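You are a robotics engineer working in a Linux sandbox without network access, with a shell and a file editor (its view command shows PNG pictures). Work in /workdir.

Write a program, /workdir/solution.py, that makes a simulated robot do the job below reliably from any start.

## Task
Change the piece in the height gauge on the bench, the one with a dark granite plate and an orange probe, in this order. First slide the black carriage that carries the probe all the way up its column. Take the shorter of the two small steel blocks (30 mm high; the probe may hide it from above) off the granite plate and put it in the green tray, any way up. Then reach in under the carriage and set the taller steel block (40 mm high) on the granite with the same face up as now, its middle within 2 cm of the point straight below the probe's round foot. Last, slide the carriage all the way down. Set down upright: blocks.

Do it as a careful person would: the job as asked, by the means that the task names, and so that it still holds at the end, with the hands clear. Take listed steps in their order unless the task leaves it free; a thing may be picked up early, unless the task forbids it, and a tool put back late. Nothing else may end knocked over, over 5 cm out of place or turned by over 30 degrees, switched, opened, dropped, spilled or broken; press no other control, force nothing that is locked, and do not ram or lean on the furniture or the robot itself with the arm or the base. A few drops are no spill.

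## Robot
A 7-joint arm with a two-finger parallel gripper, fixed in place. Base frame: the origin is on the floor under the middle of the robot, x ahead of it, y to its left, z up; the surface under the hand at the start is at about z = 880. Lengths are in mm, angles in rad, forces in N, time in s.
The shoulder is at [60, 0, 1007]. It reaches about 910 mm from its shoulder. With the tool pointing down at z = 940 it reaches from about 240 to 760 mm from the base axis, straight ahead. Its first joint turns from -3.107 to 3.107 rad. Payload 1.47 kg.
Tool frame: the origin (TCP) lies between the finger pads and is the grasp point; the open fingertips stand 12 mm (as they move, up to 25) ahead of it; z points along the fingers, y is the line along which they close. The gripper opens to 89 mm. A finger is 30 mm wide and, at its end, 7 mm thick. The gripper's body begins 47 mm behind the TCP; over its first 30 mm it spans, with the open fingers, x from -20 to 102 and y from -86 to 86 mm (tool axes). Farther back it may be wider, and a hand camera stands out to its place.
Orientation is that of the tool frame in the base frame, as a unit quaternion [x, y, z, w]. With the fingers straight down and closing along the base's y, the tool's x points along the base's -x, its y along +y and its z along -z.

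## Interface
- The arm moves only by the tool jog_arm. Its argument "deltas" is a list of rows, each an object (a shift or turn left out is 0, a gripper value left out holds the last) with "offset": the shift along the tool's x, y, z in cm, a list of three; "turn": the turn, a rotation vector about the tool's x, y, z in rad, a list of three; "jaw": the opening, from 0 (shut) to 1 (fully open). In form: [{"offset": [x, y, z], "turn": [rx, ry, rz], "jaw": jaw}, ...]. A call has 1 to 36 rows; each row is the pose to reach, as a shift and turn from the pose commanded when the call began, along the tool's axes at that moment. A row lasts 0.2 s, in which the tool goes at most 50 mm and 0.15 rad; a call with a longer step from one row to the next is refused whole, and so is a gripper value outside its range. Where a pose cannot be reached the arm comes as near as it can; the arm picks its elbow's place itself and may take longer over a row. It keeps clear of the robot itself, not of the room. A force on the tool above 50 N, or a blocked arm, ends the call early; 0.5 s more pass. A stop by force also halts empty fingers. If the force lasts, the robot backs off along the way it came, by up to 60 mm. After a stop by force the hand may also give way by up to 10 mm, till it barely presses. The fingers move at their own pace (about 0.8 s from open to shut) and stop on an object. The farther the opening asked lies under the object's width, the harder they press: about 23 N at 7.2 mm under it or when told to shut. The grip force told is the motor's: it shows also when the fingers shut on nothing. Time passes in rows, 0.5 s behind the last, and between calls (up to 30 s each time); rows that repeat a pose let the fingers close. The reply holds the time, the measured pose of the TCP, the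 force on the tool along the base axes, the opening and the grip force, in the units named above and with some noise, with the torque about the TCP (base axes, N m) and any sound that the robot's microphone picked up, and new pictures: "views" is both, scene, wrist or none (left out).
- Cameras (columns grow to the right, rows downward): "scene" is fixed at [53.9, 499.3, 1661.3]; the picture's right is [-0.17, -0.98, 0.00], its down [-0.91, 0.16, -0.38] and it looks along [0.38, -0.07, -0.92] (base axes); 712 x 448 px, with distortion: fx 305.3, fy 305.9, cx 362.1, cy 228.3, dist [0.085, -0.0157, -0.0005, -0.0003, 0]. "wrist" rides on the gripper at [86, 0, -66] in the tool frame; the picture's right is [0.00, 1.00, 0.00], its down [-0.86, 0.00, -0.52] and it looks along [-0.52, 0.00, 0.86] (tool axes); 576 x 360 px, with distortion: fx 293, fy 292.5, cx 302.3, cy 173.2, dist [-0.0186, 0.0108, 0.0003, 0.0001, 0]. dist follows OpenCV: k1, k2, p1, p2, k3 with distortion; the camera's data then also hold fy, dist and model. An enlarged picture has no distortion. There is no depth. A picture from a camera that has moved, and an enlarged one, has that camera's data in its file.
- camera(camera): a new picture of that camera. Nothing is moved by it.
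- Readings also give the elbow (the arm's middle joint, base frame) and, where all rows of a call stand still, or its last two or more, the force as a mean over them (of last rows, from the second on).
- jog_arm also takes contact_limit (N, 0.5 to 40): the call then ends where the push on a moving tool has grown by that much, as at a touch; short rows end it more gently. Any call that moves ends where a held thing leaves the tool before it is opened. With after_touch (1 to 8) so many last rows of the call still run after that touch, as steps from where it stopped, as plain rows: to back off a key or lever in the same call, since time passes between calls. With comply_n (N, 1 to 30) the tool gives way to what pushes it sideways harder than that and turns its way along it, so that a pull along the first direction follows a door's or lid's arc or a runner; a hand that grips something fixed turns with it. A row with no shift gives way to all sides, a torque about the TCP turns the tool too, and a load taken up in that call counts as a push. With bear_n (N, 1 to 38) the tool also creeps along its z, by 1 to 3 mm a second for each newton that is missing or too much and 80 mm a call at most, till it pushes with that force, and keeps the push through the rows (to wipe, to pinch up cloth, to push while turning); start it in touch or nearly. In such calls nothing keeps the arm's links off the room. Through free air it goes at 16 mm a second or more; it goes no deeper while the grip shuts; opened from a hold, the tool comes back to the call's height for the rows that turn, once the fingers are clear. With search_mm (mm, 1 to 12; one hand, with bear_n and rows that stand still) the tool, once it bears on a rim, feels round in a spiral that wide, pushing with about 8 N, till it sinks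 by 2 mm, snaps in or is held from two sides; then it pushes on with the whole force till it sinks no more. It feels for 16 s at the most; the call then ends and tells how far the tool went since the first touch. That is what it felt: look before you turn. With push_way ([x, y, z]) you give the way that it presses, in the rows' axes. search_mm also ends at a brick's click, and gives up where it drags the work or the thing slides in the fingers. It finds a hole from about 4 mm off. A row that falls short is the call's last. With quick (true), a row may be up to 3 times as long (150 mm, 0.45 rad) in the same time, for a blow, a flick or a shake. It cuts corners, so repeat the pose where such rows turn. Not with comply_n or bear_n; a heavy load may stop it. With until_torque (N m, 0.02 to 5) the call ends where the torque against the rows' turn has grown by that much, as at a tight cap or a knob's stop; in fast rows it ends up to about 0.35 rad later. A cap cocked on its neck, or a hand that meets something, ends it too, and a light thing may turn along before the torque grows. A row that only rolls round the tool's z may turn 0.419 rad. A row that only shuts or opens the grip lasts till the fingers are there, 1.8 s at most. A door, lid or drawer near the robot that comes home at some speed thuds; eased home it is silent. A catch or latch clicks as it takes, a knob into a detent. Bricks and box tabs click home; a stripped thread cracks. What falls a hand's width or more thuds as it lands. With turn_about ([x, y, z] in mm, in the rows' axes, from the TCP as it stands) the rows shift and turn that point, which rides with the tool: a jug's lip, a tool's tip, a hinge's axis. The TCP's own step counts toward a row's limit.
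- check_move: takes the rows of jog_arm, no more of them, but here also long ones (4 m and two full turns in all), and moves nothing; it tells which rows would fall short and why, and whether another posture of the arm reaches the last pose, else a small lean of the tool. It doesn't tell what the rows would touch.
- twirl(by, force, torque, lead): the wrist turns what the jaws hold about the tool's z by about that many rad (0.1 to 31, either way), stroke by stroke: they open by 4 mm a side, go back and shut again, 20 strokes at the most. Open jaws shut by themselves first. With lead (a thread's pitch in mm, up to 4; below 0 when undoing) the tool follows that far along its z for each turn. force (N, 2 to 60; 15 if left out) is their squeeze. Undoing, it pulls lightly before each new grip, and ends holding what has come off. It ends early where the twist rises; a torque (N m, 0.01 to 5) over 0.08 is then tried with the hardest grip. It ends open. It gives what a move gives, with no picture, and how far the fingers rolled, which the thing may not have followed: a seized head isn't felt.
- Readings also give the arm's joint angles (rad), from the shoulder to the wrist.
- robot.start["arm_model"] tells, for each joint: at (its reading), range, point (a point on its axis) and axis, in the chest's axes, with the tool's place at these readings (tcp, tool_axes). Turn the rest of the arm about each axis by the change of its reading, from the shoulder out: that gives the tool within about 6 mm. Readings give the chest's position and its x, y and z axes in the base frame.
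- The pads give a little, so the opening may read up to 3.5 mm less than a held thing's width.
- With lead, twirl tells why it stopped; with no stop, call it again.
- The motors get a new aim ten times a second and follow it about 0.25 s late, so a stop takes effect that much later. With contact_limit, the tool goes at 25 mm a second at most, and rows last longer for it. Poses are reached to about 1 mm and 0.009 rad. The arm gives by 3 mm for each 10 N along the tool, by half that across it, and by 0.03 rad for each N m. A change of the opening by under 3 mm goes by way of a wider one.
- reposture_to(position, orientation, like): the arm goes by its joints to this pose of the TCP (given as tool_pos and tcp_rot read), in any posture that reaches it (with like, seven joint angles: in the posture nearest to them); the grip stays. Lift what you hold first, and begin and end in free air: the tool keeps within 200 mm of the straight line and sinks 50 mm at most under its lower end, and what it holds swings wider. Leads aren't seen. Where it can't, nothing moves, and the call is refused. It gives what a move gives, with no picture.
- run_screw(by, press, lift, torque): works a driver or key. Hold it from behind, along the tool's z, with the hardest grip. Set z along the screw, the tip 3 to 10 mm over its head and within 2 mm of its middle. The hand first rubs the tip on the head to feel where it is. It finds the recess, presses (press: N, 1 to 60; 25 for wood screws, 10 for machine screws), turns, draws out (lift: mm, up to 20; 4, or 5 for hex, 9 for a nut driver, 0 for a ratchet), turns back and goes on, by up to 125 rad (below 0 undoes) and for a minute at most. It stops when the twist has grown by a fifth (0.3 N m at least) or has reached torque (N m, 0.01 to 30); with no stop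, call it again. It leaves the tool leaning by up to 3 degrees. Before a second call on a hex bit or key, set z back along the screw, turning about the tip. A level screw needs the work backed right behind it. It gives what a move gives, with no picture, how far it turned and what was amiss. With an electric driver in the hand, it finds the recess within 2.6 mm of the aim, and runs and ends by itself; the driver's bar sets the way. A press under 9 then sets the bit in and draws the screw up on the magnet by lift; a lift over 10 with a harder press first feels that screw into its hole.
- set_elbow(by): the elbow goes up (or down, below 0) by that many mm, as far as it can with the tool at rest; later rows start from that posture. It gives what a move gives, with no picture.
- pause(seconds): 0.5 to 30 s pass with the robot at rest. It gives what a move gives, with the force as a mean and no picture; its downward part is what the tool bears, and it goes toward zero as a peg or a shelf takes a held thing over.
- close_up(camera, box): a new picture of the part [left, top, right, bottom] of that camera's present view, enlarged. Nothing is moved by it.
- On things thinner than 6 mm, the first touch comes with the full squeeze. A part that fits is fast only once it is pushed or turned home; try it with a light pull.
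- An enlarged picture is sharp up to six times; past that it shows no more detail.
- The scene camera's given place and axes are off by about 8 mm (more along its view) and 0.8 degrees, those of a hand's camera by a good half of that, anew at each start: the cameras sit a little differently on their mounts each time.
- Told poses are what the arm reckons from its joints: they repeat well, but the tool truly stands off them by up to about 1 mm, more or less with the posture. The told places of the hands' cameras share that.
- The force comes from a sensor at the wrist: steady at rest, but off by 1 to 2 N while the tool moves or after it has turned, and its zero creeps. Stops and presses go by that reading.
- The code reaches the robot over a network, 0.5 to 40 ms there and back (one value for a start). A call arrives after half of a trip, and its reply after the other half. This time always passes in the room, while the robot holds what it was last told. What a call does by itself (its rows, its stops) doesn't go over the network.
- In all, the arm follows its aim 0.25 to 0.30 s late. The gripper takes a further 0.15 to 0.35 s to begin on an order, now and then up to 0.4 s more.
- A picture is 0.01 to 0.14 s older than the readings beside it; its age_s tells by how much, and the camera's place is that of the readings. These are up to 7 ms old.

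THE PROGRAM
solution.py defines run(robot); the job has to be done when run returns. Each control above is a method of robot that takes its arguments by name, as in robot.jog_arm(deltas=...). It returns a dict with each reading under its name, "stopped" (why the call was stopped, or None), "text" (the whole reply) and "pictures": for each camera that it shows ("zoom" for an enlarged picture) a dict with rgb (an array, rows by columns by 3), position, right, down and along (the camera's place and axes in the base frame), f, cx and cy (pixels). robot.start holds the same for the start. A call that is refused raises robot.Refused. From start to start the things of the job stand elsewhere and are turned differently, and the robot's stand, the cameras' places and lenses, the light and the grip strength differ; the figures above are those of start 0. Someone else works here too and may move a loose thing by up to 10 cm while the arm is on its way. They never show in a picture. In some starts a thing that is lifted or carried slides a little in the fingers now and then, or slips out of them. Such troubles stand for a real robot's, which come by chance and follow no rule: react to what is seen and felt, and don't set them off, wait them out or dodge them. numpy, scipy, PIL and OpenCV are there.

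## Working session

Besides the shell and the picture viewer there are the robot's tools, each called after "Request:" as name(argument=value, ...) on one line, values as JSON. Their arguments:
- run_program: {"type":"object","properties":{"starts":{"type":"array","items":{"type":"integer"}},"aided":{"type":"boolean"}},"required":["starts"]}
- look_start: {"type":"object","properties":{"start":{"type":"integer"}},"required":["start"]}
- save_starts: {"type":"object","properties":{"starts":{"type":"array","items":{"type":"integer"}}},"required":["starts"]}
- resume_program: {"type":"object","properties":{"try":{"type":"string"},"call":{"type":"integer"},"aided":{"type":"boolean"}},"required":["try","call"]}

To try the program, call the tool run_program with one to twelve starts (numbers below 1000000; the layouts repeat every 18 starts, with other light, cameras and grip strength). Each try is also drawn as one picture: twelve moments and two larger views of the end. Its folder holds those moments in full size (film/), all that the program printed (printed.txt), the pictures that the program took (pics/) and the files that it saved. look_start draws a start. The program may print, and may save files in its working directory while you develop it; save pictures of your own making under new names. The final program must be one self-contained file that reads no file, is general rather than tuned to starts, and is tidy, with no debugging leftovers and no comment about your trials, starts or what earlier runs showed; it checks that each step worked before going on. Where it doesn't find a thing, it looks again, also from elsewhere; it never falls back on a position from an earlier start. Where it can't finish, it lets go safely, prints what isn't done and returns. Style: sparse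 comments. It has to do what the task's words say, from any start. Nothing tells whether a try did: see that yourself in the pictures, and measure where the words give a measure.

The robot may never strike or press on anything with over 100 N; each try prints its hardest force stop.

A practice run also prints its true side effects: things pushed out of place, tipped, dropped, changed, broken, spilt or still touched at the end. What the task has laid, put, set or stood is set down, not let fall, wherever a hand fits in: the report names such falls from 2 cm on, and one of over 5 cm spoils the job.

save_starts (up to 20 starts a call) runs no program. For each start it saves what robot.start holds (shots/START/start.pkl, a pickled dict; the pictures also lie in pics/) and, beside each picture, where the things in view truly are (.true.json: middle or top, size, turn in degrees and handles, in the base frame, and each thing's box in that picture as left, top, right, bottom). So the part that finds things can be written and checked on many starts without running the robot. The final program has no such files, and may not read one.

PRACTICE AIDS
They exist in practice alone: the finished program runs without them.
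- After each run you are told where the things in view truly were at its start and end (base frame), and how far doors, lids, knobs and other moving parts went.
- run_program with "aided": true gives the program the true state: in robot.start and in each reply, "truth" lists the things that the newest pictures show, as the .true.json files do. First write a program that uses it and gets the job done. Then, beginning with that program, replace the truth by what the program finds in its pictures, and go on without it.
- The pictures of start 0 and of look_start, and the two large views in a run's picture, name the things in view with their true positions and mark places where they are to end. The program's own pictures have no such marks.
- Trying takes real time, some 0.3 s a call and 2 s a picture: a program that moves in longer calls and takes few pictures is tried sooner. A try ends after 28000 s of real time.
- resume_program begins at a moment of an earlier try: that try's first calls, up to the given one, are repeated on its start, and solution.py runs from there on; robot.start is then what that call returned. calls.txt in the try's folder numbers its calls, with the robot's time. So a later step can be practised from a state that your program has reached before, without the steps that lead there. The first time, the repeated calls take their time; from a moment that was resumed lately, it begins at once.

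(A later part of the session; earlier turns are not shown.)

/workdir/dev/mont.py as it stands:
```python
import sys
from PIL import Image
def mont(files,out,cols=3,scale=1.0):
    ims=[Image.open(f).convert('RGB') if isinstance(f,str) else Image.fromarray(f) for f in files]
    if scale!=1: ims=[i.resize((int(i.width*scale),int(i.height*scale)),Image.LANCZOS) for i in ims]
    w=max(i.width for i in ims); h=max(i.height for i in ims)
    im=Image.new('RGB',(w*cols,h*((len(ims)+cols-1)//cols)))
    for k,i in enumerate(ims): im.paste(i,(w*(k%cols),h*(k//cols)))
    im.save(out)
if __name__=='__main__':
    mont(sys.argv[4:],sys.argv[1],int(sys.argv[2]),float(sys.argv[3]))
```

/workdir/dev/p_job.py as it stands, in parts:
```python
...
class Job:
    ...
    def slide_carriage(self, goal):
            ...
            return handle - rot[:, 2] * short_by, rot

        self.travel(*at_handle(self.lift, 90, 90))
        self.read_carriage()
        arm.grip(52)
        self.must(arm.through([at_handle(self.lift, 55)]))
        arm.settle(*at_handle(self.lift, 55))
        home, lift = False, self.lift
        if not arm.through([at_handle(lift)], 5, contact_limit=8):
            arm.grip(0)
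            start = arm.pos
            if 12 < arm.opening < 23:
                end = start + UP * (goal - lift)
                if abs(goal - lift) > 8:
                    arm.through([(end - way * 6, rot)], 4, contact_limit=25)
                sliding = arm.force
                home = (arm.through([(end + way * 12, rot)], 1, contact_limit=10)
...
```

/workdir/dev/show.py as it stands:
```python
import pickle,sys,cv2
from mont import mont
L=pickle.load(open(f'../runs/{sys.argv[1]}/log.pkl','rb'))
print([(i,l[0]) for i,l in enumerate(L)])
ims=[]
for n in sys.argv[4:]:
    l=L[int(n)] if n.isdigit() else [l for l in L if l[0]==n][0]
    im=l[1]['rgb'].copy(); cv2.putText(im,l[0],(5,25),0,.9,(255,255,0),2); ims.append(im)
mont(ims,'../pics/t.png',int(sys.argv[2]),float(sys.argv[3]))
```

Request:
run_program(starts=[11,1,5,12])

```text
start 11: the program ran to its end; ended at 232 s after 142 calls; force stops 0; side effects: none; picture: runs/006_start11/film.png
truly, at the start (base frame, mm): probe carriage middle [841.0, 102.0, 1107.0], slid to 40.0 (shut 0.0, open 90.0); setting block middle [780.0, 100.0, 945.0], turned -90.0 degrees; parts tray middle [400.0, 250.0, 905.0], turned -90.0 degrees; setting block middle [338.0, -210.0, 900.0], turned -158.0 degrees; probe spot top [780.0, 100.0, 930.0], turned -90.0 degrees
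truly, at the end (base frame, mm): probe carriage middle [841.0, 102.0, 1057.0], slid to 90.0 (shut 0.0, open 90.0); setting block middle [401.0, 248.0, 899.0], turned -94.0 degrees; parts tray middle [400.0, 250.0, 905.0], turned -90.0 degrees; setting block middle [774.0, 102.0, 950.0], turned -108.0 degrees; probe spot top [780.0, 100.0, 930.0], turned -90.0 degrees; probe plunger middle [780.0, 100.0, 992.0], slid to 40.0 (shut 0.0, open 60.0); right swing clamp of pallet twenty-three middle [942.0, 347.0, 1134.0], turned to 0.0 degrees (shut 0.0, open 95.0); calibration pallet middle [679.0, 425.0, 953.0], turned -90.0 degrees; parts brush middle [1030.0, 220.0, 897.0], turned -2.0 degrees; fixture pallet middle [1002.0, 425.0, 1065.0], turned -90.0 degrees; cast housing middle [1028.0, 425.0, 1102.0], turned -72.0 degrees; rubber stamp middle [810.0, -170.0, 919.0], turned -90.0 degrees
truly, parts that move: probe carriage slides from 0 (shut) to 90 (open) mm: 40 at the start, -0 to 90 on the way, 90 at the end; probe plunger slides from 0 (shut) to 60 (open) mm: -0 at the start, -0 to 40 on the way, 40 at the end; right swing clamp of pallet twenty-three turns from 0 (shut) to 95 (open) degrees: 0 at the start, 0 to 0 on the way, 0 at the end; zero button slides from 0 (shut) to 3 (open) mm: -0 at the start, -0 to -0 on the way, -0 at the end; left swing clamp of pallet twenty-three turns from 0 (shut) to 95 (open) degrees: 0 at the start, 0 to 0 on the way, 0 at the end; spray bottle trigger turns from 0 (shut) to 20 (open) degrees: -0 at the start, -0 to -0 on the way, -0 at the end
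Done: short block in the tray, tall block under the probe, carriage down.

start 1: the program ran to its end; ended at 183 s after 101 calls; force stops 0; side effects: none; picture: runs/006_start1/film.png
truly, at the start (base frame, mm): probe carriage middle [522.0, 596.0, 1107.0], slid to 40.0 (shut 0.0, open 90.0); setting block middle [481.0, 552.0, 945.0], turned -45.0 degrees; parts tray middle [181.0, 335.0, 905.0], turned -135.0 degrees; setting block middle [317.0, 52.0, 900.0], turned 5.0 degrees; probe spot top [481.0, 552.0, 930.0], turned -45.0 degrees
truly, at the end (base frame, mm): probe carriage middle [522.0, 596.0, 1057.0], slid to 90.0 (shut 0.0, open 90.0); setting block middle [180.0, 333.0, 899.0], turned -44.0 degrees; parts tray middle [181.0, 335.0, 905.0], turned -135.0 degrees; setting block middle [481.0, 550.0, 950.0], turned 26.0 degrees; probe spot top [481.0, 552.0, 930.0], turned -45.0 degrees; probe plunger middle [481.0, 552.0, 992.0], slid to 40.0 (shut 0.0, open 60.0); calibration pallet middle [179.0, 710.0, 953.0], turned -45.0 degrees; parts brush middle [572.0, 813.0, 897.0], turned 43.0 degrees; fixture pallet middle [407.0, 938.0, 1065.0], turned -45.0 degrees; rubber stamp middle [693.0, 382.0, 919.0], turned -45.0 degrees; route card middle [562.0, 202.0, 880.0], turned -42.0 degrees
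truly, parts that move: probe carriage slides from 0 (shut) to 90 (open) mm: 40 at the start, -0 to 90 on the way, 90 at the end; probe plunger slides from 0 (shut) to 60 (open) mm: -0 at the start, -0 to 40 on the way, 40 at the end; zero button slides from 0 (shut) to 3 (open) mm: -0 at the start, -0 to -0 on the way, -0 at the end; spray bottle trigger turns from 0 (shut) to 20 (open) degrees: -0 at the start, -0 to -0 on the way, -0 at the end; right swing clamp of pallet twenty-three turns from 0 (shut) to 95 (open) degrees: 0 at the start, 0 to 0 on the way, 0 at the end
Done: short block in the tray, tall block under the probe, carriage down.

start 5: the program ran to its end; ended at 154 s after 103 calls; force stops 0; side effects: comparator carriage was not taken as far as it goes; picture: runs/006_start5/film.png
truly, at the start (base frame, mm): probe carriage middle [593.0, 596.0, 1107.0], slid to 40.0 (shut 0.0, open 90.0); setting block middle [532.0, 549.0, 945.0], turned 72.0 degrees; parts tray middle [177.0, 389.0, 905.0], turned -45.0 degrees; setting block middle [423.0, 129.0, 900.0], turned -46.0 degrees; probe spot top [551.0, 552.0, 930.0], turned -45.0 degrees
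truly, at the end (base frame, mm): probe carriage middle [593.0, 596.0, 1147.0], slid to -0.0 (shut 0.0, open 90.0); setting block middle [180.0, 389.0, 899.0], turned 74.0 degrees; parts tray middle [177.0, 389.0, 905.0], turned -45.0 degrees; setting block middle [451.0, 452.0, 950.0], turned -67.0 degrees; probe spot top [551.0, 552.0, 930.0], turned -45.0 degrees; probe plunger middle [551.0, 552.0, 1042.0], slid to -0.0 (shut 0.0, open 60.0); route card middle [633.0, 202.0, 880.0], turned -42.0 degrees; zero button middle [786.0, 553.0, 985.0], slid to -0.0 (shut 0.0, open 3.0); calibration pallet middle [250.0, 710.0, 953.0], turned -45.0 degrees; right swing clamp of pallet twenty-three middle [491.0, 841.0, 1134.0], turned to 0.0 degrees (shut 0.0, open 95.0)
truly, parts that move: probe carriage slides from 0 (shut) to 90 (open) mm: 40 at the start, -0 to 40 on the way, -0 at the end; probe plunger slides from 0 (shut) to 60 (open) mm: -0 at the start, -0 to -0 on the way, -0 at the end; right swing clamp of pallet twenty-three turns from 0 (shut) to 95 (open) degrees: 0 at the start, 0 to 0 on the way, 0 at the end; zero button slides from 0 (shut) to 3 (open) mm: -0 at the start, -0 to -0 on the way, -0 at the end; spray bottle trigger turns from 0 (shut) to 20 (open) degrees: -0 at the start, -0 to -0 on the way, -0 at the end
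Could not set the tall block under the probe: the tall block lies on its side
Could not set the tall block under the probe: the tall block lies on its side
Could not set the tall block under the probe: the tall block lies on its side
Not done: set the tall block under the probe; slide the carriage down

start 12: the program ran to its end; ended at 171 s after 98 calls; force stops 0; side effects: none; picture: runs/006_start12/film.png
truly, at the start (base frame, mm): probe carriage middle [841.0, 102.0, 1107.0], slid to 40.0 (shut 0.0, open 90.0); setting block middle [783.0, 87.0, 945.0], turned -25.0 degrees; parts tray middle [400.0, 250.0, 905.0], turned -90.0 degrees; setting block middle [420.0, 48.0, 900.0], turned -105.0 degrees; probe spot top [780.0, 100.0, 930.0], turned -90.0 degrees
truly, at the end (base frame, mm): probe carriage middle [841.0, 102.0, 1057.0], slid to 90.0 (shut 0.0, open 90.0); setting block middle [420.0, 240.0, 899.0], turned -25.0 degrees; parts tray middle [400.0, 250.0, 905.0], turned -90.0 degrees; setting block middle [779.0, 100.0, 950.0], turned -108.0 degrees; probe spot top [780.0, 100.0, 930.0], turned -90.0 degrees; probe plunger middle [780.0, 100.0, 992.0], slid to 40.0 (shut 0.0, open 60.0); right swing clamp of pallet twenty-three middle [942.0, 347.0, 1134.0], turned to 0.0 degrees (shut 0.0, open 95.0); calibration pallet middle [679.0, 425.0, 953.0], turned -90.0 degrees; parts brush middle [1030.0, 220.0, 897.0], turned -2.0 degrees; fixture pallet middle [1002.0, 425.0, 1065.0], turned -90.0 degrees; rubber stamp middle [810.0, -170.0, 919.0], turned -90.0 degrees; cast housing middle [1028.0, 425.0, 1102.0], turned -72.0 degrees
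truly, parts that move: probe carriage slides from 0 (shut) to 90 (open) mm: 40 at the start, -0 to 90 on the way, 90 at the end; probe plunger slides from 0 (shut) to 60 (open) mm: -0 at the start, -0 to 40 on the way, 40 at the end; right swing clamp of pallet twenty-three turns from 0 (shut) to 95 (open) degrees: 0 at the start, 0 to 0 on the way, 0 at the end; spray bottle trigger turns from 0 (shut) to 20 (open) degrees: -0 at the start, -0 to -0 on the way, -0 at the end; left swing clamp of pallet twenty-three turns from 0 (shut) to 95 (open) degrees: 0 at the start, 0 to 0 on the way, 0 at the end; zero button slides from 0 (shut) to 3 (open) mm: -0 at the start, -0 to -0 on the way, -0 at the end
Done: short block in the tray, tall block under the probe, carriage down.
```

```bash
cd /workdir/runs && grep -v '^jog\|^grip' 006_start5/out.txt | cut -c1-200
```

```text
STEP find the gauge
travel (0, 0, 0) 18
pic 0 w cpu 0.49
travel (0, 0, 0) 18
pic 1 w cpu 0.51
travel (0, 0, 0) 18
pic 2 w cpu 0.54
rough gauge 0.66 Thing(foot=array([551.76, 547.55, 930.  ]), yaw=0.767944870877505, size=(0.0, 0.0, 0.0)) 50.44
fingers [ 0.63 -0.13 -1.97] 0.48
calib [98, 113, 105] [-0.04  0.19  2.31] [-0.15 -0.14 -0.91] 931.95 0.21
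GAUGE 0.56 Thing(foot=array([551.26, 550.05, 931.95]), yaw=0.788944870877505, size=(0.0, 0.0, 0.0)) 47.94
STEP find the tray
travel (0, 0, 0) 18
pic 3 w cpu 1.12
TRAY 0.91 Thing(foot=array([180.22, 386.81, 881.95]), yaw=2.361609448161383, size=(250, 250, 50))
STEP slide the carriage up
travel (0, 0, 0) 18
pic 4 w cpu 1.26
CARRIAGE 48.50 0.46
pic 5 w cpu 1.33
CARRIAGE 88.50 0.45
STEP put the short block in the tray
travel (0, 0, 0) 18
pic 6 w cpu 1.44
candidate 0.76 Thing(foot=array([527.77, 547.4 , 931.95]), yaw=1.3566370614359173, size=(35, 30, 30))
pic 7 z cpu 1.82
examine [(0.88, (35, 30, 30)), (0.88, (35, 30, 30)), (0.88, (35, 30, 30)), (0.78, (40, 35, 30))]
BLOCK 0.88 Thing(foot=array([529.93, 547.4 , 931.95]), yaw=1.3066370614359173, size=(35, 30, 30))
GRASP Grasp(turn=0.0, tilt=0.7330382858376184, behind=13, height=33, opening=54) 7.00
travel (20, 20, 10) 18
pic 8 w cpu 3.21
pic 9 z cpu 3.23
examine [(0.8, (35, 30, 30)), (0.8, (35, 30, 30)), (0.46, (35, 30, 30))]
HOVER 0.80 Thing(foot=array([530.93, 544.9 , 931.95]), yaw=1.2316370614359173, size=(35, 30, 30)) [ 1.  -2.5  0. ] -4.30
pic 10 w cpu 3.48
candidate 0.71 Thing(foot=array([452.26, 448.68, 931.95]), yaw=1.2566370614359172, size=(35, 30, 30))
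pic 11 z cpu 3.67
examine [(0.81, (35, 30, 30)), (0.81, (35, 30, 30)), (0.81, (35, 30, 30)), (0.61, (35, 30, 40))]
BLOCK 0.81 Thing(foot=array([451.93, 449.68, 931.95]), yaw=1.2816370614359172, size=(35, 30, 30))
GRASP Grasp(turn=0.0, tilt=0.0, behind=0, height=29, opening=54) 7.00
travel (0, 0, 0) 18
pic 12 w cpu 3.96
pic 13 z cpu 3.98
examine [(0.84, (35, 30, 30)), (0.84, (35, 30, 30)), (0.54, (35, 30, 30))]
HOVER 0.84 Thing(foot=array([452.93, 451.01, 931.95]), yaw=1.2899703947692507, size=(35, 30, 30)) [1.   1.33 0.  ] 0.48
pic 14 w cpu 4.07
over tray 36 36
pic 15 w cpu 4.13
candidate 0.88 Thing(foot=array([179.77, 386.77, 885.95]), yaw=4.410176626572716, size=(35, 30, 30))
pic 16 z cpu 4.31
examine [(0.84, (35, 30, 40)), (0.84, (30, 30, 35)), (0.83, (30, 30, 35)), (0.83, (30, 30, 35))]
BLOCK 0.84 Thing(foot=array([179.6 , 382.93, 885.95]), yaw=4.461282803478702, size=(35, 30, 40))
candidate 0.48 Thing(foot=array([172.43, 359.1 , 885.95]), yaw=2.6560469664444875, size=(35, 30, 30))
pic 17 z cpu 4.57
examine [(0.45, (30, 30, 35)), (0.44, (35, 30, 30)), (0.44, (30, 30, 35)), (0.43, (35, 30, 30))]
BLOCK 0.45 Thing(foot=array([167.6 , 357.1 , 885.95]), yaw=2.747713633111154, size=(30, 30, 35))
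travel (0, 0, 0) 18
pic 18 w cpu 4.84
candidate 0.72 Thing(foot=array([181.79, 384.72, 885.95]), yaw=1.056637061435917, size=(35, 30, 30))
pic 19 z cpu 5.20
examine [(0.84, (35, 30, 30)), (0.84, (35, 30, 30)), (0.84, (35, 30, 30)), (0.8, (35, 30, 40))]
BLOCK 0.84 Thing(foot=array([181.12, 387.39, 885.95]), yaw=1.2555308845299313, size=(35, 30, 30))
STEP set the tall block under the probe
travel (0, 0, 0) 18
pic 20 w cpu 5.50
candidate 0.87 Thing(foot=array([422.33, 127.92, 881.95]), yaw=2.2871679459658476, size=(35, 30, 40))
pic 21 z cpu 6.42
examine [(0.9, (35, 30, 30)), (0.9, (35, 30, 30)), (0.9, (35, 30, 30)), (0.82, (35, 30, 40))]
BLOCK 0.90 Thing(foot=array([421.  , 126.09, 881.95]), yaw=2.3288346126325146, size=(35, 30, 30))
candidate 0.57 Thing(foot=array([594.  , 216.59, 881.95]), yaw=4.057964272760745, size=(35, 30, 40))
pic 22 z cpu 6.65
examine [(0.57, (35, 30, 30)), (0.53, (35, 30, 40)), (0.53, (40, 35, 30)), (0.52, (40, 30, 35))]
BLOCK 0.57 Thing(foot=array([584.17, 232.42, 881.95]), yaw=2.446607456205168, size=(35, 30, 30))
candidate 0.55 Thing(foot=array([588.33, 237.59, 881.95]), yaw=2.4299407895385015, size=(35, 30, 40))
pic 23 z cpu 6.88
examine [(0.67, (40, 30, 35)), (0.66, (35, 30, 30)), (0.65, (40, 35, 30)), (0.6, (35, 30, 40))]
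BLOCK 0.67 Thing(foot=array([597.67, 243.26, 881.95]), yaw=2.421607456205168, size=(40, 30, 35))
travel (0, 0, 0) 18
pic 24 w cpu 7.15
candidate 0.89 Thing(foot=array([422.67, 125.59, 881.95]), yaw=2.3205012792991813, size=(35, 30, 40))
pic 25 z cpu 8.03
examine [(0.85, (35, 30, 40)), (0.85, (35, 30, 40)), (0.85, (35, 30, 40)), (0.82, (35, 30, 30))]
BLOCK 0.85 Thing(foot=array([422.67, 125.26, 881.95]), yaw=2.3205012792991813, size=(35, 30, 40))
TALL at [-392.04 -208.05  -50.  ]
GRASP Grasp(turn=0.0, tilt=0.0, behind=0, height=29, opening=54) 7.00
travel (0, 0, 0) 18
pic 26 w cpu 8.31
pic 27 z cpu 8.32
examine [(0.82, (35, 30, 40)), (0.82, (35, 30, 40)), (0.53, (35, 30, 40))]
HOVER 0.82 Thing(foot=array([422.67, 127.26, 881.95]), yaw=2.345501279299181, size=(35, 30, 40)) [0. 2. 0.] 1.43
travel (0, 0, 0) 18
pic 28 w cpu 8.44
candidate 0.84 Thing(foot=array([422.89, 125.79, 881.95]), yaw=2.346607456205168, size=(35, 30, 40))
pic 29 z cpu 8.86
examine [(0.84, (35, 30, 40)), (0.84, (35, 30, 40)), (0.84, (35, 30, 40)), (0.82, (40, 30, 35))]
BLOCK 0.84 Thing(foot=array([422.22, 126.29, 881.95]), yaw=2.337167945965848, size=(35, 30, 40))
TALL at [-391.63 -207.01  -50.  ]
GRASP Grasp(turn=0.0, tilt=0.0, behind=0, height=29, opening=54) 7.00
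travel (0, 0, 0) 18
pic 30 w cpu 9.18
pic 31 z cpu 9.19
examine [(0.81, (35, 30, 40)), (0.81, (35, 30, 40)), (0.57, (35, 30, 40))]
HOVER 0.81 Thing(foot=array([422.05, 126.12, 881.95]), yaw=2.3288346126325146, size=(35, 30, 40)) [-0.17 -0.17  0.  ] -0.48
pic 32 w cpu 9.30
candidate 0.83 Thing(foot=array([451.7 , 450.6 , 931.95]), yaw=1.9516222588205425, size=(35, 30, 40))
pic 33 z cpu 9.47
examine [(0.86, (40, 30, 35)), (0.86, (40, 30, 35)), (0.84, (35, 30, 40)), (0.83, (35, 30, 40))]
BLOCK 0.86 Thing(foot=array([450.2 , 453.1 , 931.95]), yaw=1.9646753472735354, size=(40, 30, 35))
STEP set the tall block under the probe
pic 34 w cpu 9.71
candidate 0.82 Thing(foot=array([451.53, 450.77, 931.95]), yaw=1.934955592153876, size=(35, 30, 40))
pic 35 z cpu 9.88
examine [(0.86, (40, 30, 35)), (0.86, (40, 30, 35)), (0.84, (35, 30, 40)), (0.84, (35, 30, 40))]
BLOCK 0.86 Thing(foot=array([450.2 , 453.1 , 931.95]), yaw=1.9682889254872091, size=(40, 30, 35))
STEP set the tall block under the probe
pic 36 w cpu 10.13
candidate 0.82 Thing(foot=array([451.53, 450.77, 931.95]), yaw=1.934955592153876, size=(35, 30, 40))
pic 37 z cpu 10.32
examine [(0.86, (40, 30, 35)), (0.86, (40, 30, 35)), (0.82, (35, 30, 40)), (0.82, (35, 30, 40))]
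BLOCK 0.86 Thing(foot=array([450.2 , 453.1 , 931.95]), yaw=1.9682889254872091, size=(40, 30, 35))
```

```bash
cd /workdir/runs && sed 's/q \[[^]]*\]//; s/Thing(foot=array//; s/contact_limit/cl/' 006_start11/out.txt | tr -s ' ' | cut -c1-170
```

```text
STEP find the gauge
travel (0, 0, 0) 18
jog 14 {} [ 547.2 137.9 1226.9] err [-0.13 0.5 0.18] 0.00 F [1.1 1.7 0.7] 88.80 None
pic 0 w cpu 0.49
travel (0, 0, 0) 18
jog 14 {} [ 542. 48.7 1284.8] err [ 0.11 -0.39 -0.39] 0.00 F [ 3.1 2.9 -0.3] 88.80 None
pic 1 w cpu 0.52
travel (0, 0, 0) 18
jog 14 {} [ 563. -36.6 1227.6] err [-0.11 0.21 0.88] 0.00 F [ 1.4 1.9 -1.1] 88.80 None
pic 2 w cpu 0.55
rough gauge 0.57 ([780.24, 102.89, 930. ]), yaw=0.017453292519943295, size=(0.0, 0.0, 0.0)) 51.81
fingers [ 8.73 1.37 -2.6 ] 0.55
calib [78, 96, 95] [-2.25 6.11 6.59] [ 0.09 0.38 -0.02] 930.42 0.11
GAUGE 0.56 ([779.74, 100.89, 930.42]), yaw=0.002453292519943295, size=(0.0, 0.0, 0.0)) 49.31
STEP find the tray
travel (0, 0, 0) 18
jog 7 {} [ 455.7 135.8 1158.6] err [ 0.33 -0.26 -0.34] 0.00 F [ 0.5 2.1 -0.3] 88.80 None
pic 3 w cpu 1.17
TRAY 0.71 ([401.92, 248.18, 880.42]), yaw=1.5740593605769024, size=(250, 250, 50))
STEP slide the carriage up
travel (0, 0, 0) 18
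jog 23 {} [ 693.1 179.3 1157. ] err [-0.12 0.63 -0.42] 0.01 F [1.7 1.5 1.3] 88.80 None
pic 4 w cpu 1.30
CARRIAGE 49.50 0.50
grip 52 52.00 [ 692.9 179.1 1157. ] [1.7 1.6 1.2]
jog 5 {} [ 813.4 178.4 1139.6] err [ 0.5 -0.57 0.53] 0.00 F [1.7 1.7 1.5] 52.00 None
jog 10 {'cl': 8} [ 852.4 179.5 1114.4] err [-0.36 0.43 0.24] 0.00 F [-0.2 -0.1 -0.3] 52.00 None
grip 0 17.60 [ 852.4 179.5 1114.1] [-0.6 -0.3 0. ]
jog 9 {'cl': 25} [ 852.7 179.6 1148.9] err [0.3 0.1 0.3] 0.01 F [-0.5 0. -3.3] 17.60 None
jog 18 {'cl': 10} [ 852.5 179.4 1154.1] err [ 0.1 -0.1 -12.5] 0.01 F [-1.9 -0.1 -5.8] 17.60 stopped in row 16: the force on the tool changed by as much as was asked; the 
grip 52 52.00 [ 853. 179.1 1154.2] [0. 0.1 0.3]
jog 9 {} [ 693.5 178.2 1197.1] err [ 0.28 -0.47 -0.52] 0.00 F [ 0. 0. -0.2] 52.00 None
grip 89.00 88.80 [ 693.5 178.9 1197.1] [ 0.1 -0.1 -0.2]
pic 5 w cpu 1.37
CARRIAGE 89.50 0.49
STEP put the short block in the tray
travel (0, 0, 0) 18
jog 9 {} [ 707.6 154.8 1083. ] err [0.24 0.59 0.47] 0.00 F [-1.9 -1.3 -1. ] 88.80 None
pic 6 w cpu 1.46
candidate 0.65 ([780.4 , 100.89, 930.42]), yaw=1.54940990500857, size=(35, 30, 30))
pic 7 z cpu 1.84
examine [(0.82, (35, 30, 30)), (0.82, (35, 30, 30)), (0.82, (35, 30, 30)), (0.63, (40, 35, 30))]
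BLOCK 0.82 ([780.4 , 101.05, 930.42]), yaw=1.5719025037008827, size=(35, 30, 30))
GRASP Grasp(turn=4.71238898038469, tilt=0.7330382858376184, behind=13, height=33, opening=59) 7.00
travel (0, 0, 0) 18
jog 9 {} [ 686.9 100.5 1043.5] err [-0.5 -0.45 0.08] 0.00 F [-2.2 -2.5 0.5] 88.80 None
pic 8 w cpu 3.16
pic 9 z cpu 3.18
examine [(0.92, (35, 30, 30)), (0.92, (35, 30, 30)), (0.92, (35, 30, 30))]
HOVER 0.92 ([780.07, 101.39, 930.42]), yaw=1.5660765716752367, size=(35, 30, 30)) [-0.33 0.33 0. ] -0.33
grip 59 58.80 [ 687. 100.6 1043.5] [-2.4 -2.4 0.4]
jog 4 {} [717.1 101.6 978.3] err [-0.14 0.27 -0.12] 0.01 F [-2.6 -2. 0.3] 59.10 None
jog 14 {'cl': 6} [767.7 100.5 964.1] err [ 0.46 -0.74 0.68] 0.00 F [0.3 0. 0.1] 58.80 None
grip 0 0.00 [767.7 100.6 963.7] [-0.1 0.1 -0.1]
grip 59 58.80 [767.7 100.6 963.7] [-0.1 0. -0.3]
jog 8 {} [ 687.5 100.8 1043. ] err [-0.2 0.06 -0.7 ] 0.00 F [ 0.1 -0.4 0. ] 58.80 None
grip 89.00 88.80 [ 687.3 100.8 1043.5] [-0.1 -0.1 -0.2]
pic 10 w cpu 3.27
travel (0, 0, 0) 18
jog 9 {} [ 705.9 133.3 1088.4] err [0.19 0.15 0.6 ] 0.01 F [ 0.6 1.2 -1.2] 88.80 None
pic 11 w cpu 3.52
candidate 0.69 ([697.67, 114.3 , 930.42]), yaw=1.4827432383419035, size=(35, 30, 30))
pic 12 z cpu 3.93
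examine [(0.85, (35, 30, 30)), (0.85, (35, 30, 30)), (0.85, (35, 30, 30)), (0.72, (30, 30, 35))]
BLOCK 0.85 ([697.67, 114.63, 930.42]), yaw=1.4957963267948964, size=(35, 30, 30))
GRASP Grasp(turn=4.71238898038469, tilt=0.0, behind=9, height=29, opening=59) 7.00
travel (0, 0, 0) 18
jog 8 {} [ 678.1 115.9 1068.3] err [-0.62 -0.16 -1.12] 0.01 F [ 0.2 0.3 -1.4] 88.80 None
pic 13 w cpu 4.28
pic 14 z cpu 4.29
examine [(0.92, (35, 30, 30)), (0.92, (35, 30, 30)), (0.5, (35, 30, 30))]
HOVER 0.92 ([697.67, 115.13, 930.42]), yaw=1.4910765716752368, size=(35, 30, 30)) [0. 0.5 0. ] -0.27
grip 59 58.80 [ 678.2 115.8 1068.5] [ 0.2 0.4 -1.6]
jog 3 {} [ 688.9 115.9 1015.1] err [0.21 0.1 0.68] 0.01 F [ 0.3 0.8 -1.6] 58.80 None
jog 14 {'cl': 6} [689.2 115.8 958.8] err [ 0.51 0. -0.62] 0.00 F [0.1 0. 0.1] 58.80 None
grip 0 34.80 [689.2 115.7 959. ] [ 0.3 -0.4 0.4]
jog 12 {} [393.1 248.7 979.5] err [ 0.15 -0.19 -0.05] 0.00 F [-0.1 -0.2 -2.6] 34.80 None
pic 15 w cpu 4.38
over tray 28 28
jog 33 {'cl': 5} [393. 249.3 915.6] err [-0.1 0.6 13.18] 0.01 F [-0.1 -0.1 -1.8] 34.80 stopped in row 26: the force on the tool changed by as much as was asked; the comma
grip 59 58.40 [393. 249.3 915.7] [0. 0.1 0.1]
jog 8 {} [ 382.5 249.3 1025.7] err [-0.53 -0.79 0. ] 0.01 F [0.1 0. 0.1] 58.40 None
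grip 89.00 88.40 [ 382.5 249.4 1025.7] [0.1 0. 0. ]
pic 16 w cpu 4.44
candidate 0.91 ([401.07, 249.32, 884.42]), yaw=1.4969025037008825, size=(35, 30, 30))
pic 17 z cpu 4.62
examine [(0.89, (35, 30, 30)), (0.89, (35, 30, 30)), (0.89, (35, 30, 30)), (0.73, (35, 30, 40))]
BLOCK 0.89 ([401.07, 249.49, 884.42]), yaw=1.4910765716752366, size=(35, 30, 30))
STEP set the tall block under the probe
travel (0, 0, 0) 18
jog 24 {} [ 457.6 -57.6 1186.8] err [ 0.34 -0.2 0.3 ] 0.01 F [ 0.7 2.6 -0.5] 88.40 None
jog 5 {} [ 440.8 -121.4 1220.2] err [-0.13 0.85 0.2 ] 0.01 F [ 1.2 2.9 -0.5] 88.40 None
pic 18 w cpu 4.95
candidate 0.86 ([ 339.43, -208.91, 880.42]), yaw=0.41887902047863906, size=(35, 30, 40))
pic 19 z cpu 5.81
examine [(0.85, (35, 30, 40)), (0.85, (35, 30, 40)), (0.83, (35, 30, 30)), (0.83, (35, 30, 30))]
BLOCK 0.85 ([ 338.43, -209.41, 880.42]), yaw=0.41054568714530576, size=(35, 30, 40))
TALL at [-442.06 -309.22 -50. ]
GRASP Grasp(turn=3.141592653589793, tilt=0.0, behind=0, height=29, opening=54) 7.00
travel (0, 0, 0) 18
jog 7 {} [ 347.7 -206. 1018.7] err [ 0.1 -0.58 -0.72] 0.00 F [ 0.2 2.2 -0.6] 88.40 None
pic 20 w cpu 6.09
pic 21 z cpu 6.10
examine [(0.9, (35, 30, 40)), (0.9, (35, 30, 40)), (0.58, (35, 30, 40))]
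HOVER 0.90 ([ 337.77, -209.25, 880.42]), yaw=0.39498519738462523, size=(35, 30, 40)) [-0.67 0.17 0. ] -0.89
grip 54 54.30 [ 348. -206.3 1018.4] [-0.2 2.2 -0.6]
jog 3 {} [ 337.3 -208.7 964.5] err [-0.53 0.56 0.08] 0.01 F [-0.2 2.1 -0.6] 54.30 None
jog 14 {'cl': 6} [ 338.5 -209.5 909.2] err [ 0.67 -0.24 -0.22] 0.00 F [-0.1 -0.1 -0.1] 54.30 None
grip 0 30.00 [ 338.4 -209.4 909.1] [-0.1 -0.1 0. ]
jog 20 {} [524.2 -97.3 990.5] err [-115.54 -197.84 0.65] 0.40 F [-0.2 0.9 0. ] 0.00 stopped in row 15: the held thing left the tool; the commanded pose is now the measure
grip 54 53.60 [ 523.5 -100.1 991.1] [ 0.3 -0.2 0. ]
jog 8 {} [ 529.5 -92.3 1100.8] err [-0.51 0.21 -0.3 ] 0.01 F [-0.3 -0.1 0.3] 53.60 None
grip 89.00 88.40 [ 529.6 -92.8 1101.2] [ 0.1 -0.1 -0.2]
travel (0, 0, 0) 18
jog 2 {} [ 544.3 -50.5 1051.1] err [ 0.37 -0.37 -0.1 ] 0.01 F [0.2 0. 0.2] 88.40 None
pic 22 w cpu 6.23
candidate 0.86 ([ 440.8 , -176.08, 880.42]), yaw=0.5188790204786391, size=(35, 30, 40))
pic 23 z cpu 6.63
examine [(0.93, (35, 30, 40)), (0.93, (35, 30, 40)), (0.93, (35, 30, 40)), (0.79, (40, 30, 35))]
BLOCK 0.93 ([ 440.8 , -176.41, 880.42]), yaw=0.5116518640512918, size=(35, 30, 40))
TALL at [-339.62 -276.47 -50. ]
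GRASP Grasp(turn=3.141592653589793, tilt=0.0, behind=0, height=29, opening=54) 7.00
travel (0, 0, 0) 18
jog 5 {} [ 448.4 -170.1 1019.3] err [-1.12 1.42 -0.12] 0.01 F [ 0.3 -0.1 -0.1] 88.40 None
jog 1 {} [ 449.7 -172.2 1019.1] err [ 0.18 -0.68 -0.32] 0.01 F [ 0.1 -0.2 0.2] 88.40 None
pic 24 w cpu 6.91
pic 25 z cpu 6.92
examine [(0.91, (35, 30, 40)), (0.91, (35, 30, 40)), (0.61, (35, 30, 40))]
HOVER 0.91 ([ 440.13, -176.41, 880.42]), yaw=0.5022123538119724, size=(35, 30, 40)) [-0.67 0. 0. ] -0.54
grip 54 53.60 [ 449.7 -172.1 1019.1] [0.1 0. 0.1]
jog 3 {} [ 440. -176.1 965.2] err [-0.2 0.31 0.78] 0.01 F [ 0.1 -0.3 0.1] 53.60 None
jog 14 {'cl': 6} [ 440.5 -176.2 908.7] err [ 0.3 0.21 -0.72] 0.01 F [0. 0.1 0.1] 53.60 None
grip 0 30.00 [ 440.5 -176.2 908.8] [0.1 0.2 0.3]
jog 16 {} [ 446.1 -174.5 990.8] err [-193.64 -275.04 0.95] 0.75 F [ 1.7 1.2 -0.6] 0.00 stopped in row 7: the held thing left the tool; the commanded pose is now the measu
grip 54 54.00 [ 445.2 -174.6 990.9] [ 0. 0.2 -0.1]
jog 8 {} [ 453.9 -169.3 1100.3] err [-0.02 0.41 -0.6 ] 0.01 F [ 0.1 0.2 -0.5] 54.00 None
grip 89.00 88.80 [ 453.9 -169.2 1100.8] [ 0. 0. -0.2]
travel (0, 0, 0) 18
jog 2 {} [ 470.4 -148.7 1055.8] err [-0.11 -0.45 0.39] 0.01 F [0.3 0.2 0.4] 88.80 None
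pic 26 w cpu 7.05
candidate 0.84 ([ 440.06, -177.19, 880.42]), yaw=3.691297606094079, size=(35, 30, 40))
pic 27 z cpu 7.47
examine [(0.89, (35, 30, 40)), (0.89, (35, 30, 40)), (0.89, (35, 30, 40)), (0.77, (40, 30, 35))]
BLOCK 0.89 ([ 439.39, -176.85, 880.42]), yaw=3.6557519189487717, size=(35, 30, 40))
TALL at [-341.03 -276.91 -50. ]
GRASP Grasp(turn=0.0, tilt=0.0, behind=0, height=29, opening=54) 7.00
travel (0, 0, 0) 18
jog 2 {} [ 447.8 -172.5 1018.8] err [-0.3 -0.56 -0.62] 0.01 F [-0.1 0.2 0.2] 88.80 None
pic 28 w cpu 7.77
pic 29 z cpu 7.78
examine [(0.9, (35, 30, 40)), (0.9, (35, 30, 40)), (0.55, (35, 30, 40))]
HOVER 0.90 ([ 439.72, -176.85, 880.42]), yaw=0.4938790204786391, size=(35, 30, 40)) [0.33 0. 0. ] -1.16
grip 54 54.00 [ 448. -172.2 1018.9] [-0.2 0.3 0.2]
jog 3 {} [ 439.3 -176.9 964.6] err [-0.39 -0.05 0.18] 0.01 F [-0.1 0.3 0.1] 54.00 None
jog 14 {'cl': 6} [ 440.3 -176.4 909. ] err [ 0.61 0.45 -0.42] 0.01 F [0. 0.1 0.2] 54.00 None
grip 0 30.00 [ 440.2 -176.4 909. ] [ 0.3 -0.3 0.5]
jog 16 {} [ 468.6 -157. 989.9] err [-171.14 -257.54 0.05] 0.69 F [ 0.8 1.8 -1.7] 0.00 stopped in row 8: the held thing left the tool; the commanded pose is now the measur
grip 54 53.60 [ 466.8 -159. 990.2] [ 0. -0.1 0.3]
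jog 8 {} [ 475.4 -153.5 1100.2] err [0.19 0.09 0. ] 0.01 F [ 0. -0.2 0.1] 53.60 None
grip 89.00 88.80 [ 475.3 -153.5 1100.2] [-0.1 0. 0.1]
travel (0, 0, 0) 18
jog 2 {} [ 491.1 -129.2 1055.2] err [-0.36 0.19 -0.21] 0.00 F [0.2 0.3 0.4] 88.80 None
pic 30 w cpu 7.92
candidate 0.81 ([ 434.15, -192.14, 880.42]), yaw=3.9985247625214253, size=(35, 30, 40))
pic 31 z cpu 8.37
examine [(0.91, (35, 30, 40)), (0.91, (35, 30, 40)), (0.91, (35, 30, 40)), (0.83, (40, 30, 35))]
BLOCK 0.91 ([ 433.48, -192.81, 880.42]), yaw=0.8627580409572781, size=(35, 30, 40))
TALL at [-346.98 -292.84 -50. ]
GRASP Grasp(turn=3.141592653589793, tilt=0.0, behind=0, height=29, opening=54) 7.00
travel (0, 0, 0) 18
jog 3 {} [ 439.1 -184.9 1019.8] err [-0.88 0.31 0.38] 0.01 F [ 0.1 -0.3 0.2] 88.80 None
pic 32 w cpu 8.66
pic 33 z cpu 8.68
examine [(0.9, (35, 30, 40)), (0.9, (35, 30, 40)), (0.52, (35, 30, 40))]
HOVER 0.90 ([ 433.48, -192.98, 880.42]), yaw=0.8627580409572781, size=(35, 30, 40)) [ 0. -0.17 0. ] 0.00
grip 54 53.60 [ 439.3 -184.8 1020.1] [ 0.1 -0.2 0.1]
jog 3 {} [ 433.5 -193.5 964.1] err [ 0.02 -0.54 -0.32] 0.01 F [-0.1 -0.2 0.3] 53.60 None
jog 14 {'cl': 6} [ 434.1 -193. 909.1] err [ 0.62 -0.04 -0.32] 0.01 F [ 0. -0.1 0.1] 53.60 None
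grip 0 30.00 [ 433.9 -192.9 909.3] [-0.6 0.1 0.3]
jog 16 {} [641. 99.7 988.8] err [ 1.26 -0.84 -1.05] 0.01 F [-0.3 -0.4 -3.5] 30.00 None
jog 22 {'cl': 5} [641.2 99.9 959.2] err [0.2 0.2 6.78] 0.01 F [ 0.3 0. -1.6] 30.00 stopped in row 21: the force on the tool changed by as much as was asked; the commanded
grip 54 53.60 [641.2 99.9 959.2] [0.3 0.1 0.2]
jog 8 {} [ 643.4 109.2 1068.6] err [-0.86 -0.22 -0.6 ] 0.01 F [0.1 0.2 0.1] 53.60 None
grip 89.00 88.40 [ 643.4 109.5 1069. ] [ 0. -0.1 0.1]
pic 34 w cpu 8.79
candidate 0.86 ([641. , 99.7 , 930.42]), yaw=1.273303728102584, size=(35, 30, 40))
pic 35 z cpu 8.97
examine [(0.92, (35, 30, 40)), (0.92, (35, 30, 40)), (0.83, (40, 30, 35)), (0.83, (40, 30, 35))]
BLOCK 0.92 ([641.17, 99.7 , 930.42]), yaw=1.2566370614359172, size=(35, 30, 40))
TALL at [-138.57 -0.85 0. ]
GRASP Grasp(turn=4.71238898038469, tilt=0.7330382858376184, behind=13, height=33, opening=59) 7.00
travel (0, 0, 0) 18
jog 15 {} [ 553.3 128.5 1043.4] err [ 0.58 0.06 -0.02] 0.01 F [-0.4 -1.7 2.1] 88.40 None
pic 36 w cpu 9.31
pic 37 z cpu 9.33
examine [(0.91, (35, 30, 40)), (0.91, (35, 30, 40)), (0.91, (35, 30, 40))]
HOVER 0.91 ([641.67, 100.2 , 930.42]), yaw=1.248303728102584, size=(35, 30, 40)) [0.5 0.5 0. ] -0.48
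grip 59 58.40 [ 553.4 128.6 1043.6] [-0.4 -2. 2.2]
jog 4 {} [581.1 120.1 978.5] err [-0.48 0.43 0.08] 0.00 F [-0.5 -1.8 2. ] 58.40 None
jog 14 {'cl': 6} [629. 103.5 962.6] err [-0.07 -0.52 -0.82] 0.00 F [ 0. 0.1 -0.2] 58.40 None
grip 0 34.80 [629.2 103. 962.9] [ 0.9 0.2 -0.1]
jog 31 {'cl': 12} [766.8 105. 968.3] err [-0.59 0.04 1.88] 0.01 F [-1.6 -0.1 3.3] 34.80 None
jog 10 {'cl': 5} [767. 104.9 968.3] err [ 0.2 -0.1 11.88] 0.00 F [0.6 0.7 1.2] 34.80 stopped in row 5: the force on the tool changed by as much as was asked; the commande
grip 59 58.40 [767. 104.9 968.3] [ 0.1 -0.1 0.1]
jog 8 {} [ 690.8 130.1 1048.1] err [-0.22 0.16 -0.2 ] 0.00 F [ 0.2 0.1 -0.2] 58.40 None
grip 89.00 88.40 [ 690.9 130.4 1047.5] [0.3 0. 0. ]
pic 38 w cpu 9.63
candidate 0.74 ([773.48, 103.93, 930.42]), yaw=1.2566370614359172, size=(35, 30, 40))
pic 39 z cpu 9.83
examine [(0.88, (35, 30, 40)), (0.88, (35, 30, 40)), (0.88, (35, 30, 40)), (0.57, (35, 30, 30))]
BLOCK 0.88 ([774.98, 103.6 , 930.42]), yaw=1.2733037281025839, size=(35, 30, 40))
TALL at [-4.75 2.72 0. ]
STEP slide the carriage down
travel (0, 0, 0) 18
jog 12 {} [ 694.5 178.7 1198.8] err [1.28 0.03 1.18] 0.01 F [ 2.9 2.1 -0.2] 88.40 None
jog 1 {} [ 692.9 178.7 1197.3] err [-0.32 0.03 -0.32] 0.01 F [2.7 2.3 0. ] 88.40 None
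pic 40 w cpu 10.22
CARRIAGE 89.50 0.48
grip 52 51.60 [ 692.8 179. 1197.2] [ 2.7 2.2 -0.1]
jog 5 {} [ 812.9 178.9 1178.5] err [-0. -0.07 -0.57] 0.01 F [2.7 2.2 0.1] 51.60 None
jog 10 {'cl': 8} [ 852.9 178.3 1154.4] err [ 0.14 -0.77 0.24] 0.01 F [0. 0.2 0. ] 51.60 None
grip 0 17.60 [ 852.5 178.1 1153.8] [-0.9 -0.2 -0.2]
jog 21 {'cl': 25} [ 852.7 178.1 1077.9] err [0.2 0. 7.6] 0.01 F [ 0.3 -0.1 5.2] 17.60 None
jog 26 {'cl': 10} [ 852.8 178.2 1064. ] err [ 0.3 0.1 11.7] 0.00 F [-0.1 -0.2 -0.3] 17.60 stopped in row 26: the force on the tool changed by as much as was asked; the co
grip 52 52.00 [ 852.9 178.2 1063.5] [ 0.1 0. -0.2]
jog 9 {} [ 693.4 179.2 1107.7] err [ 0.18 0.53 -0.12] 0.01 F [ 0. -0.1 -0.1] 52.00 None
grip 89.00 88.80 [ 693.5 179.3 1107.6] [-0.1 -0.2 -0.1]
pic 41 w cpu 10.31
CARRIAGE -0.50 0.56
```

```bash
cd /workdir/dev && python3 show.py 006_start11 4 0.7 19 21 23 27 31 33 35 37 39 7 9 17 >/dev/null; cp ../pics/t.png ../pics/t1.png; python3 show.py 006_start5 4 0.7 16 19 21 25 29 33 22 23 > /dev/null
```

```text
(no output)
```

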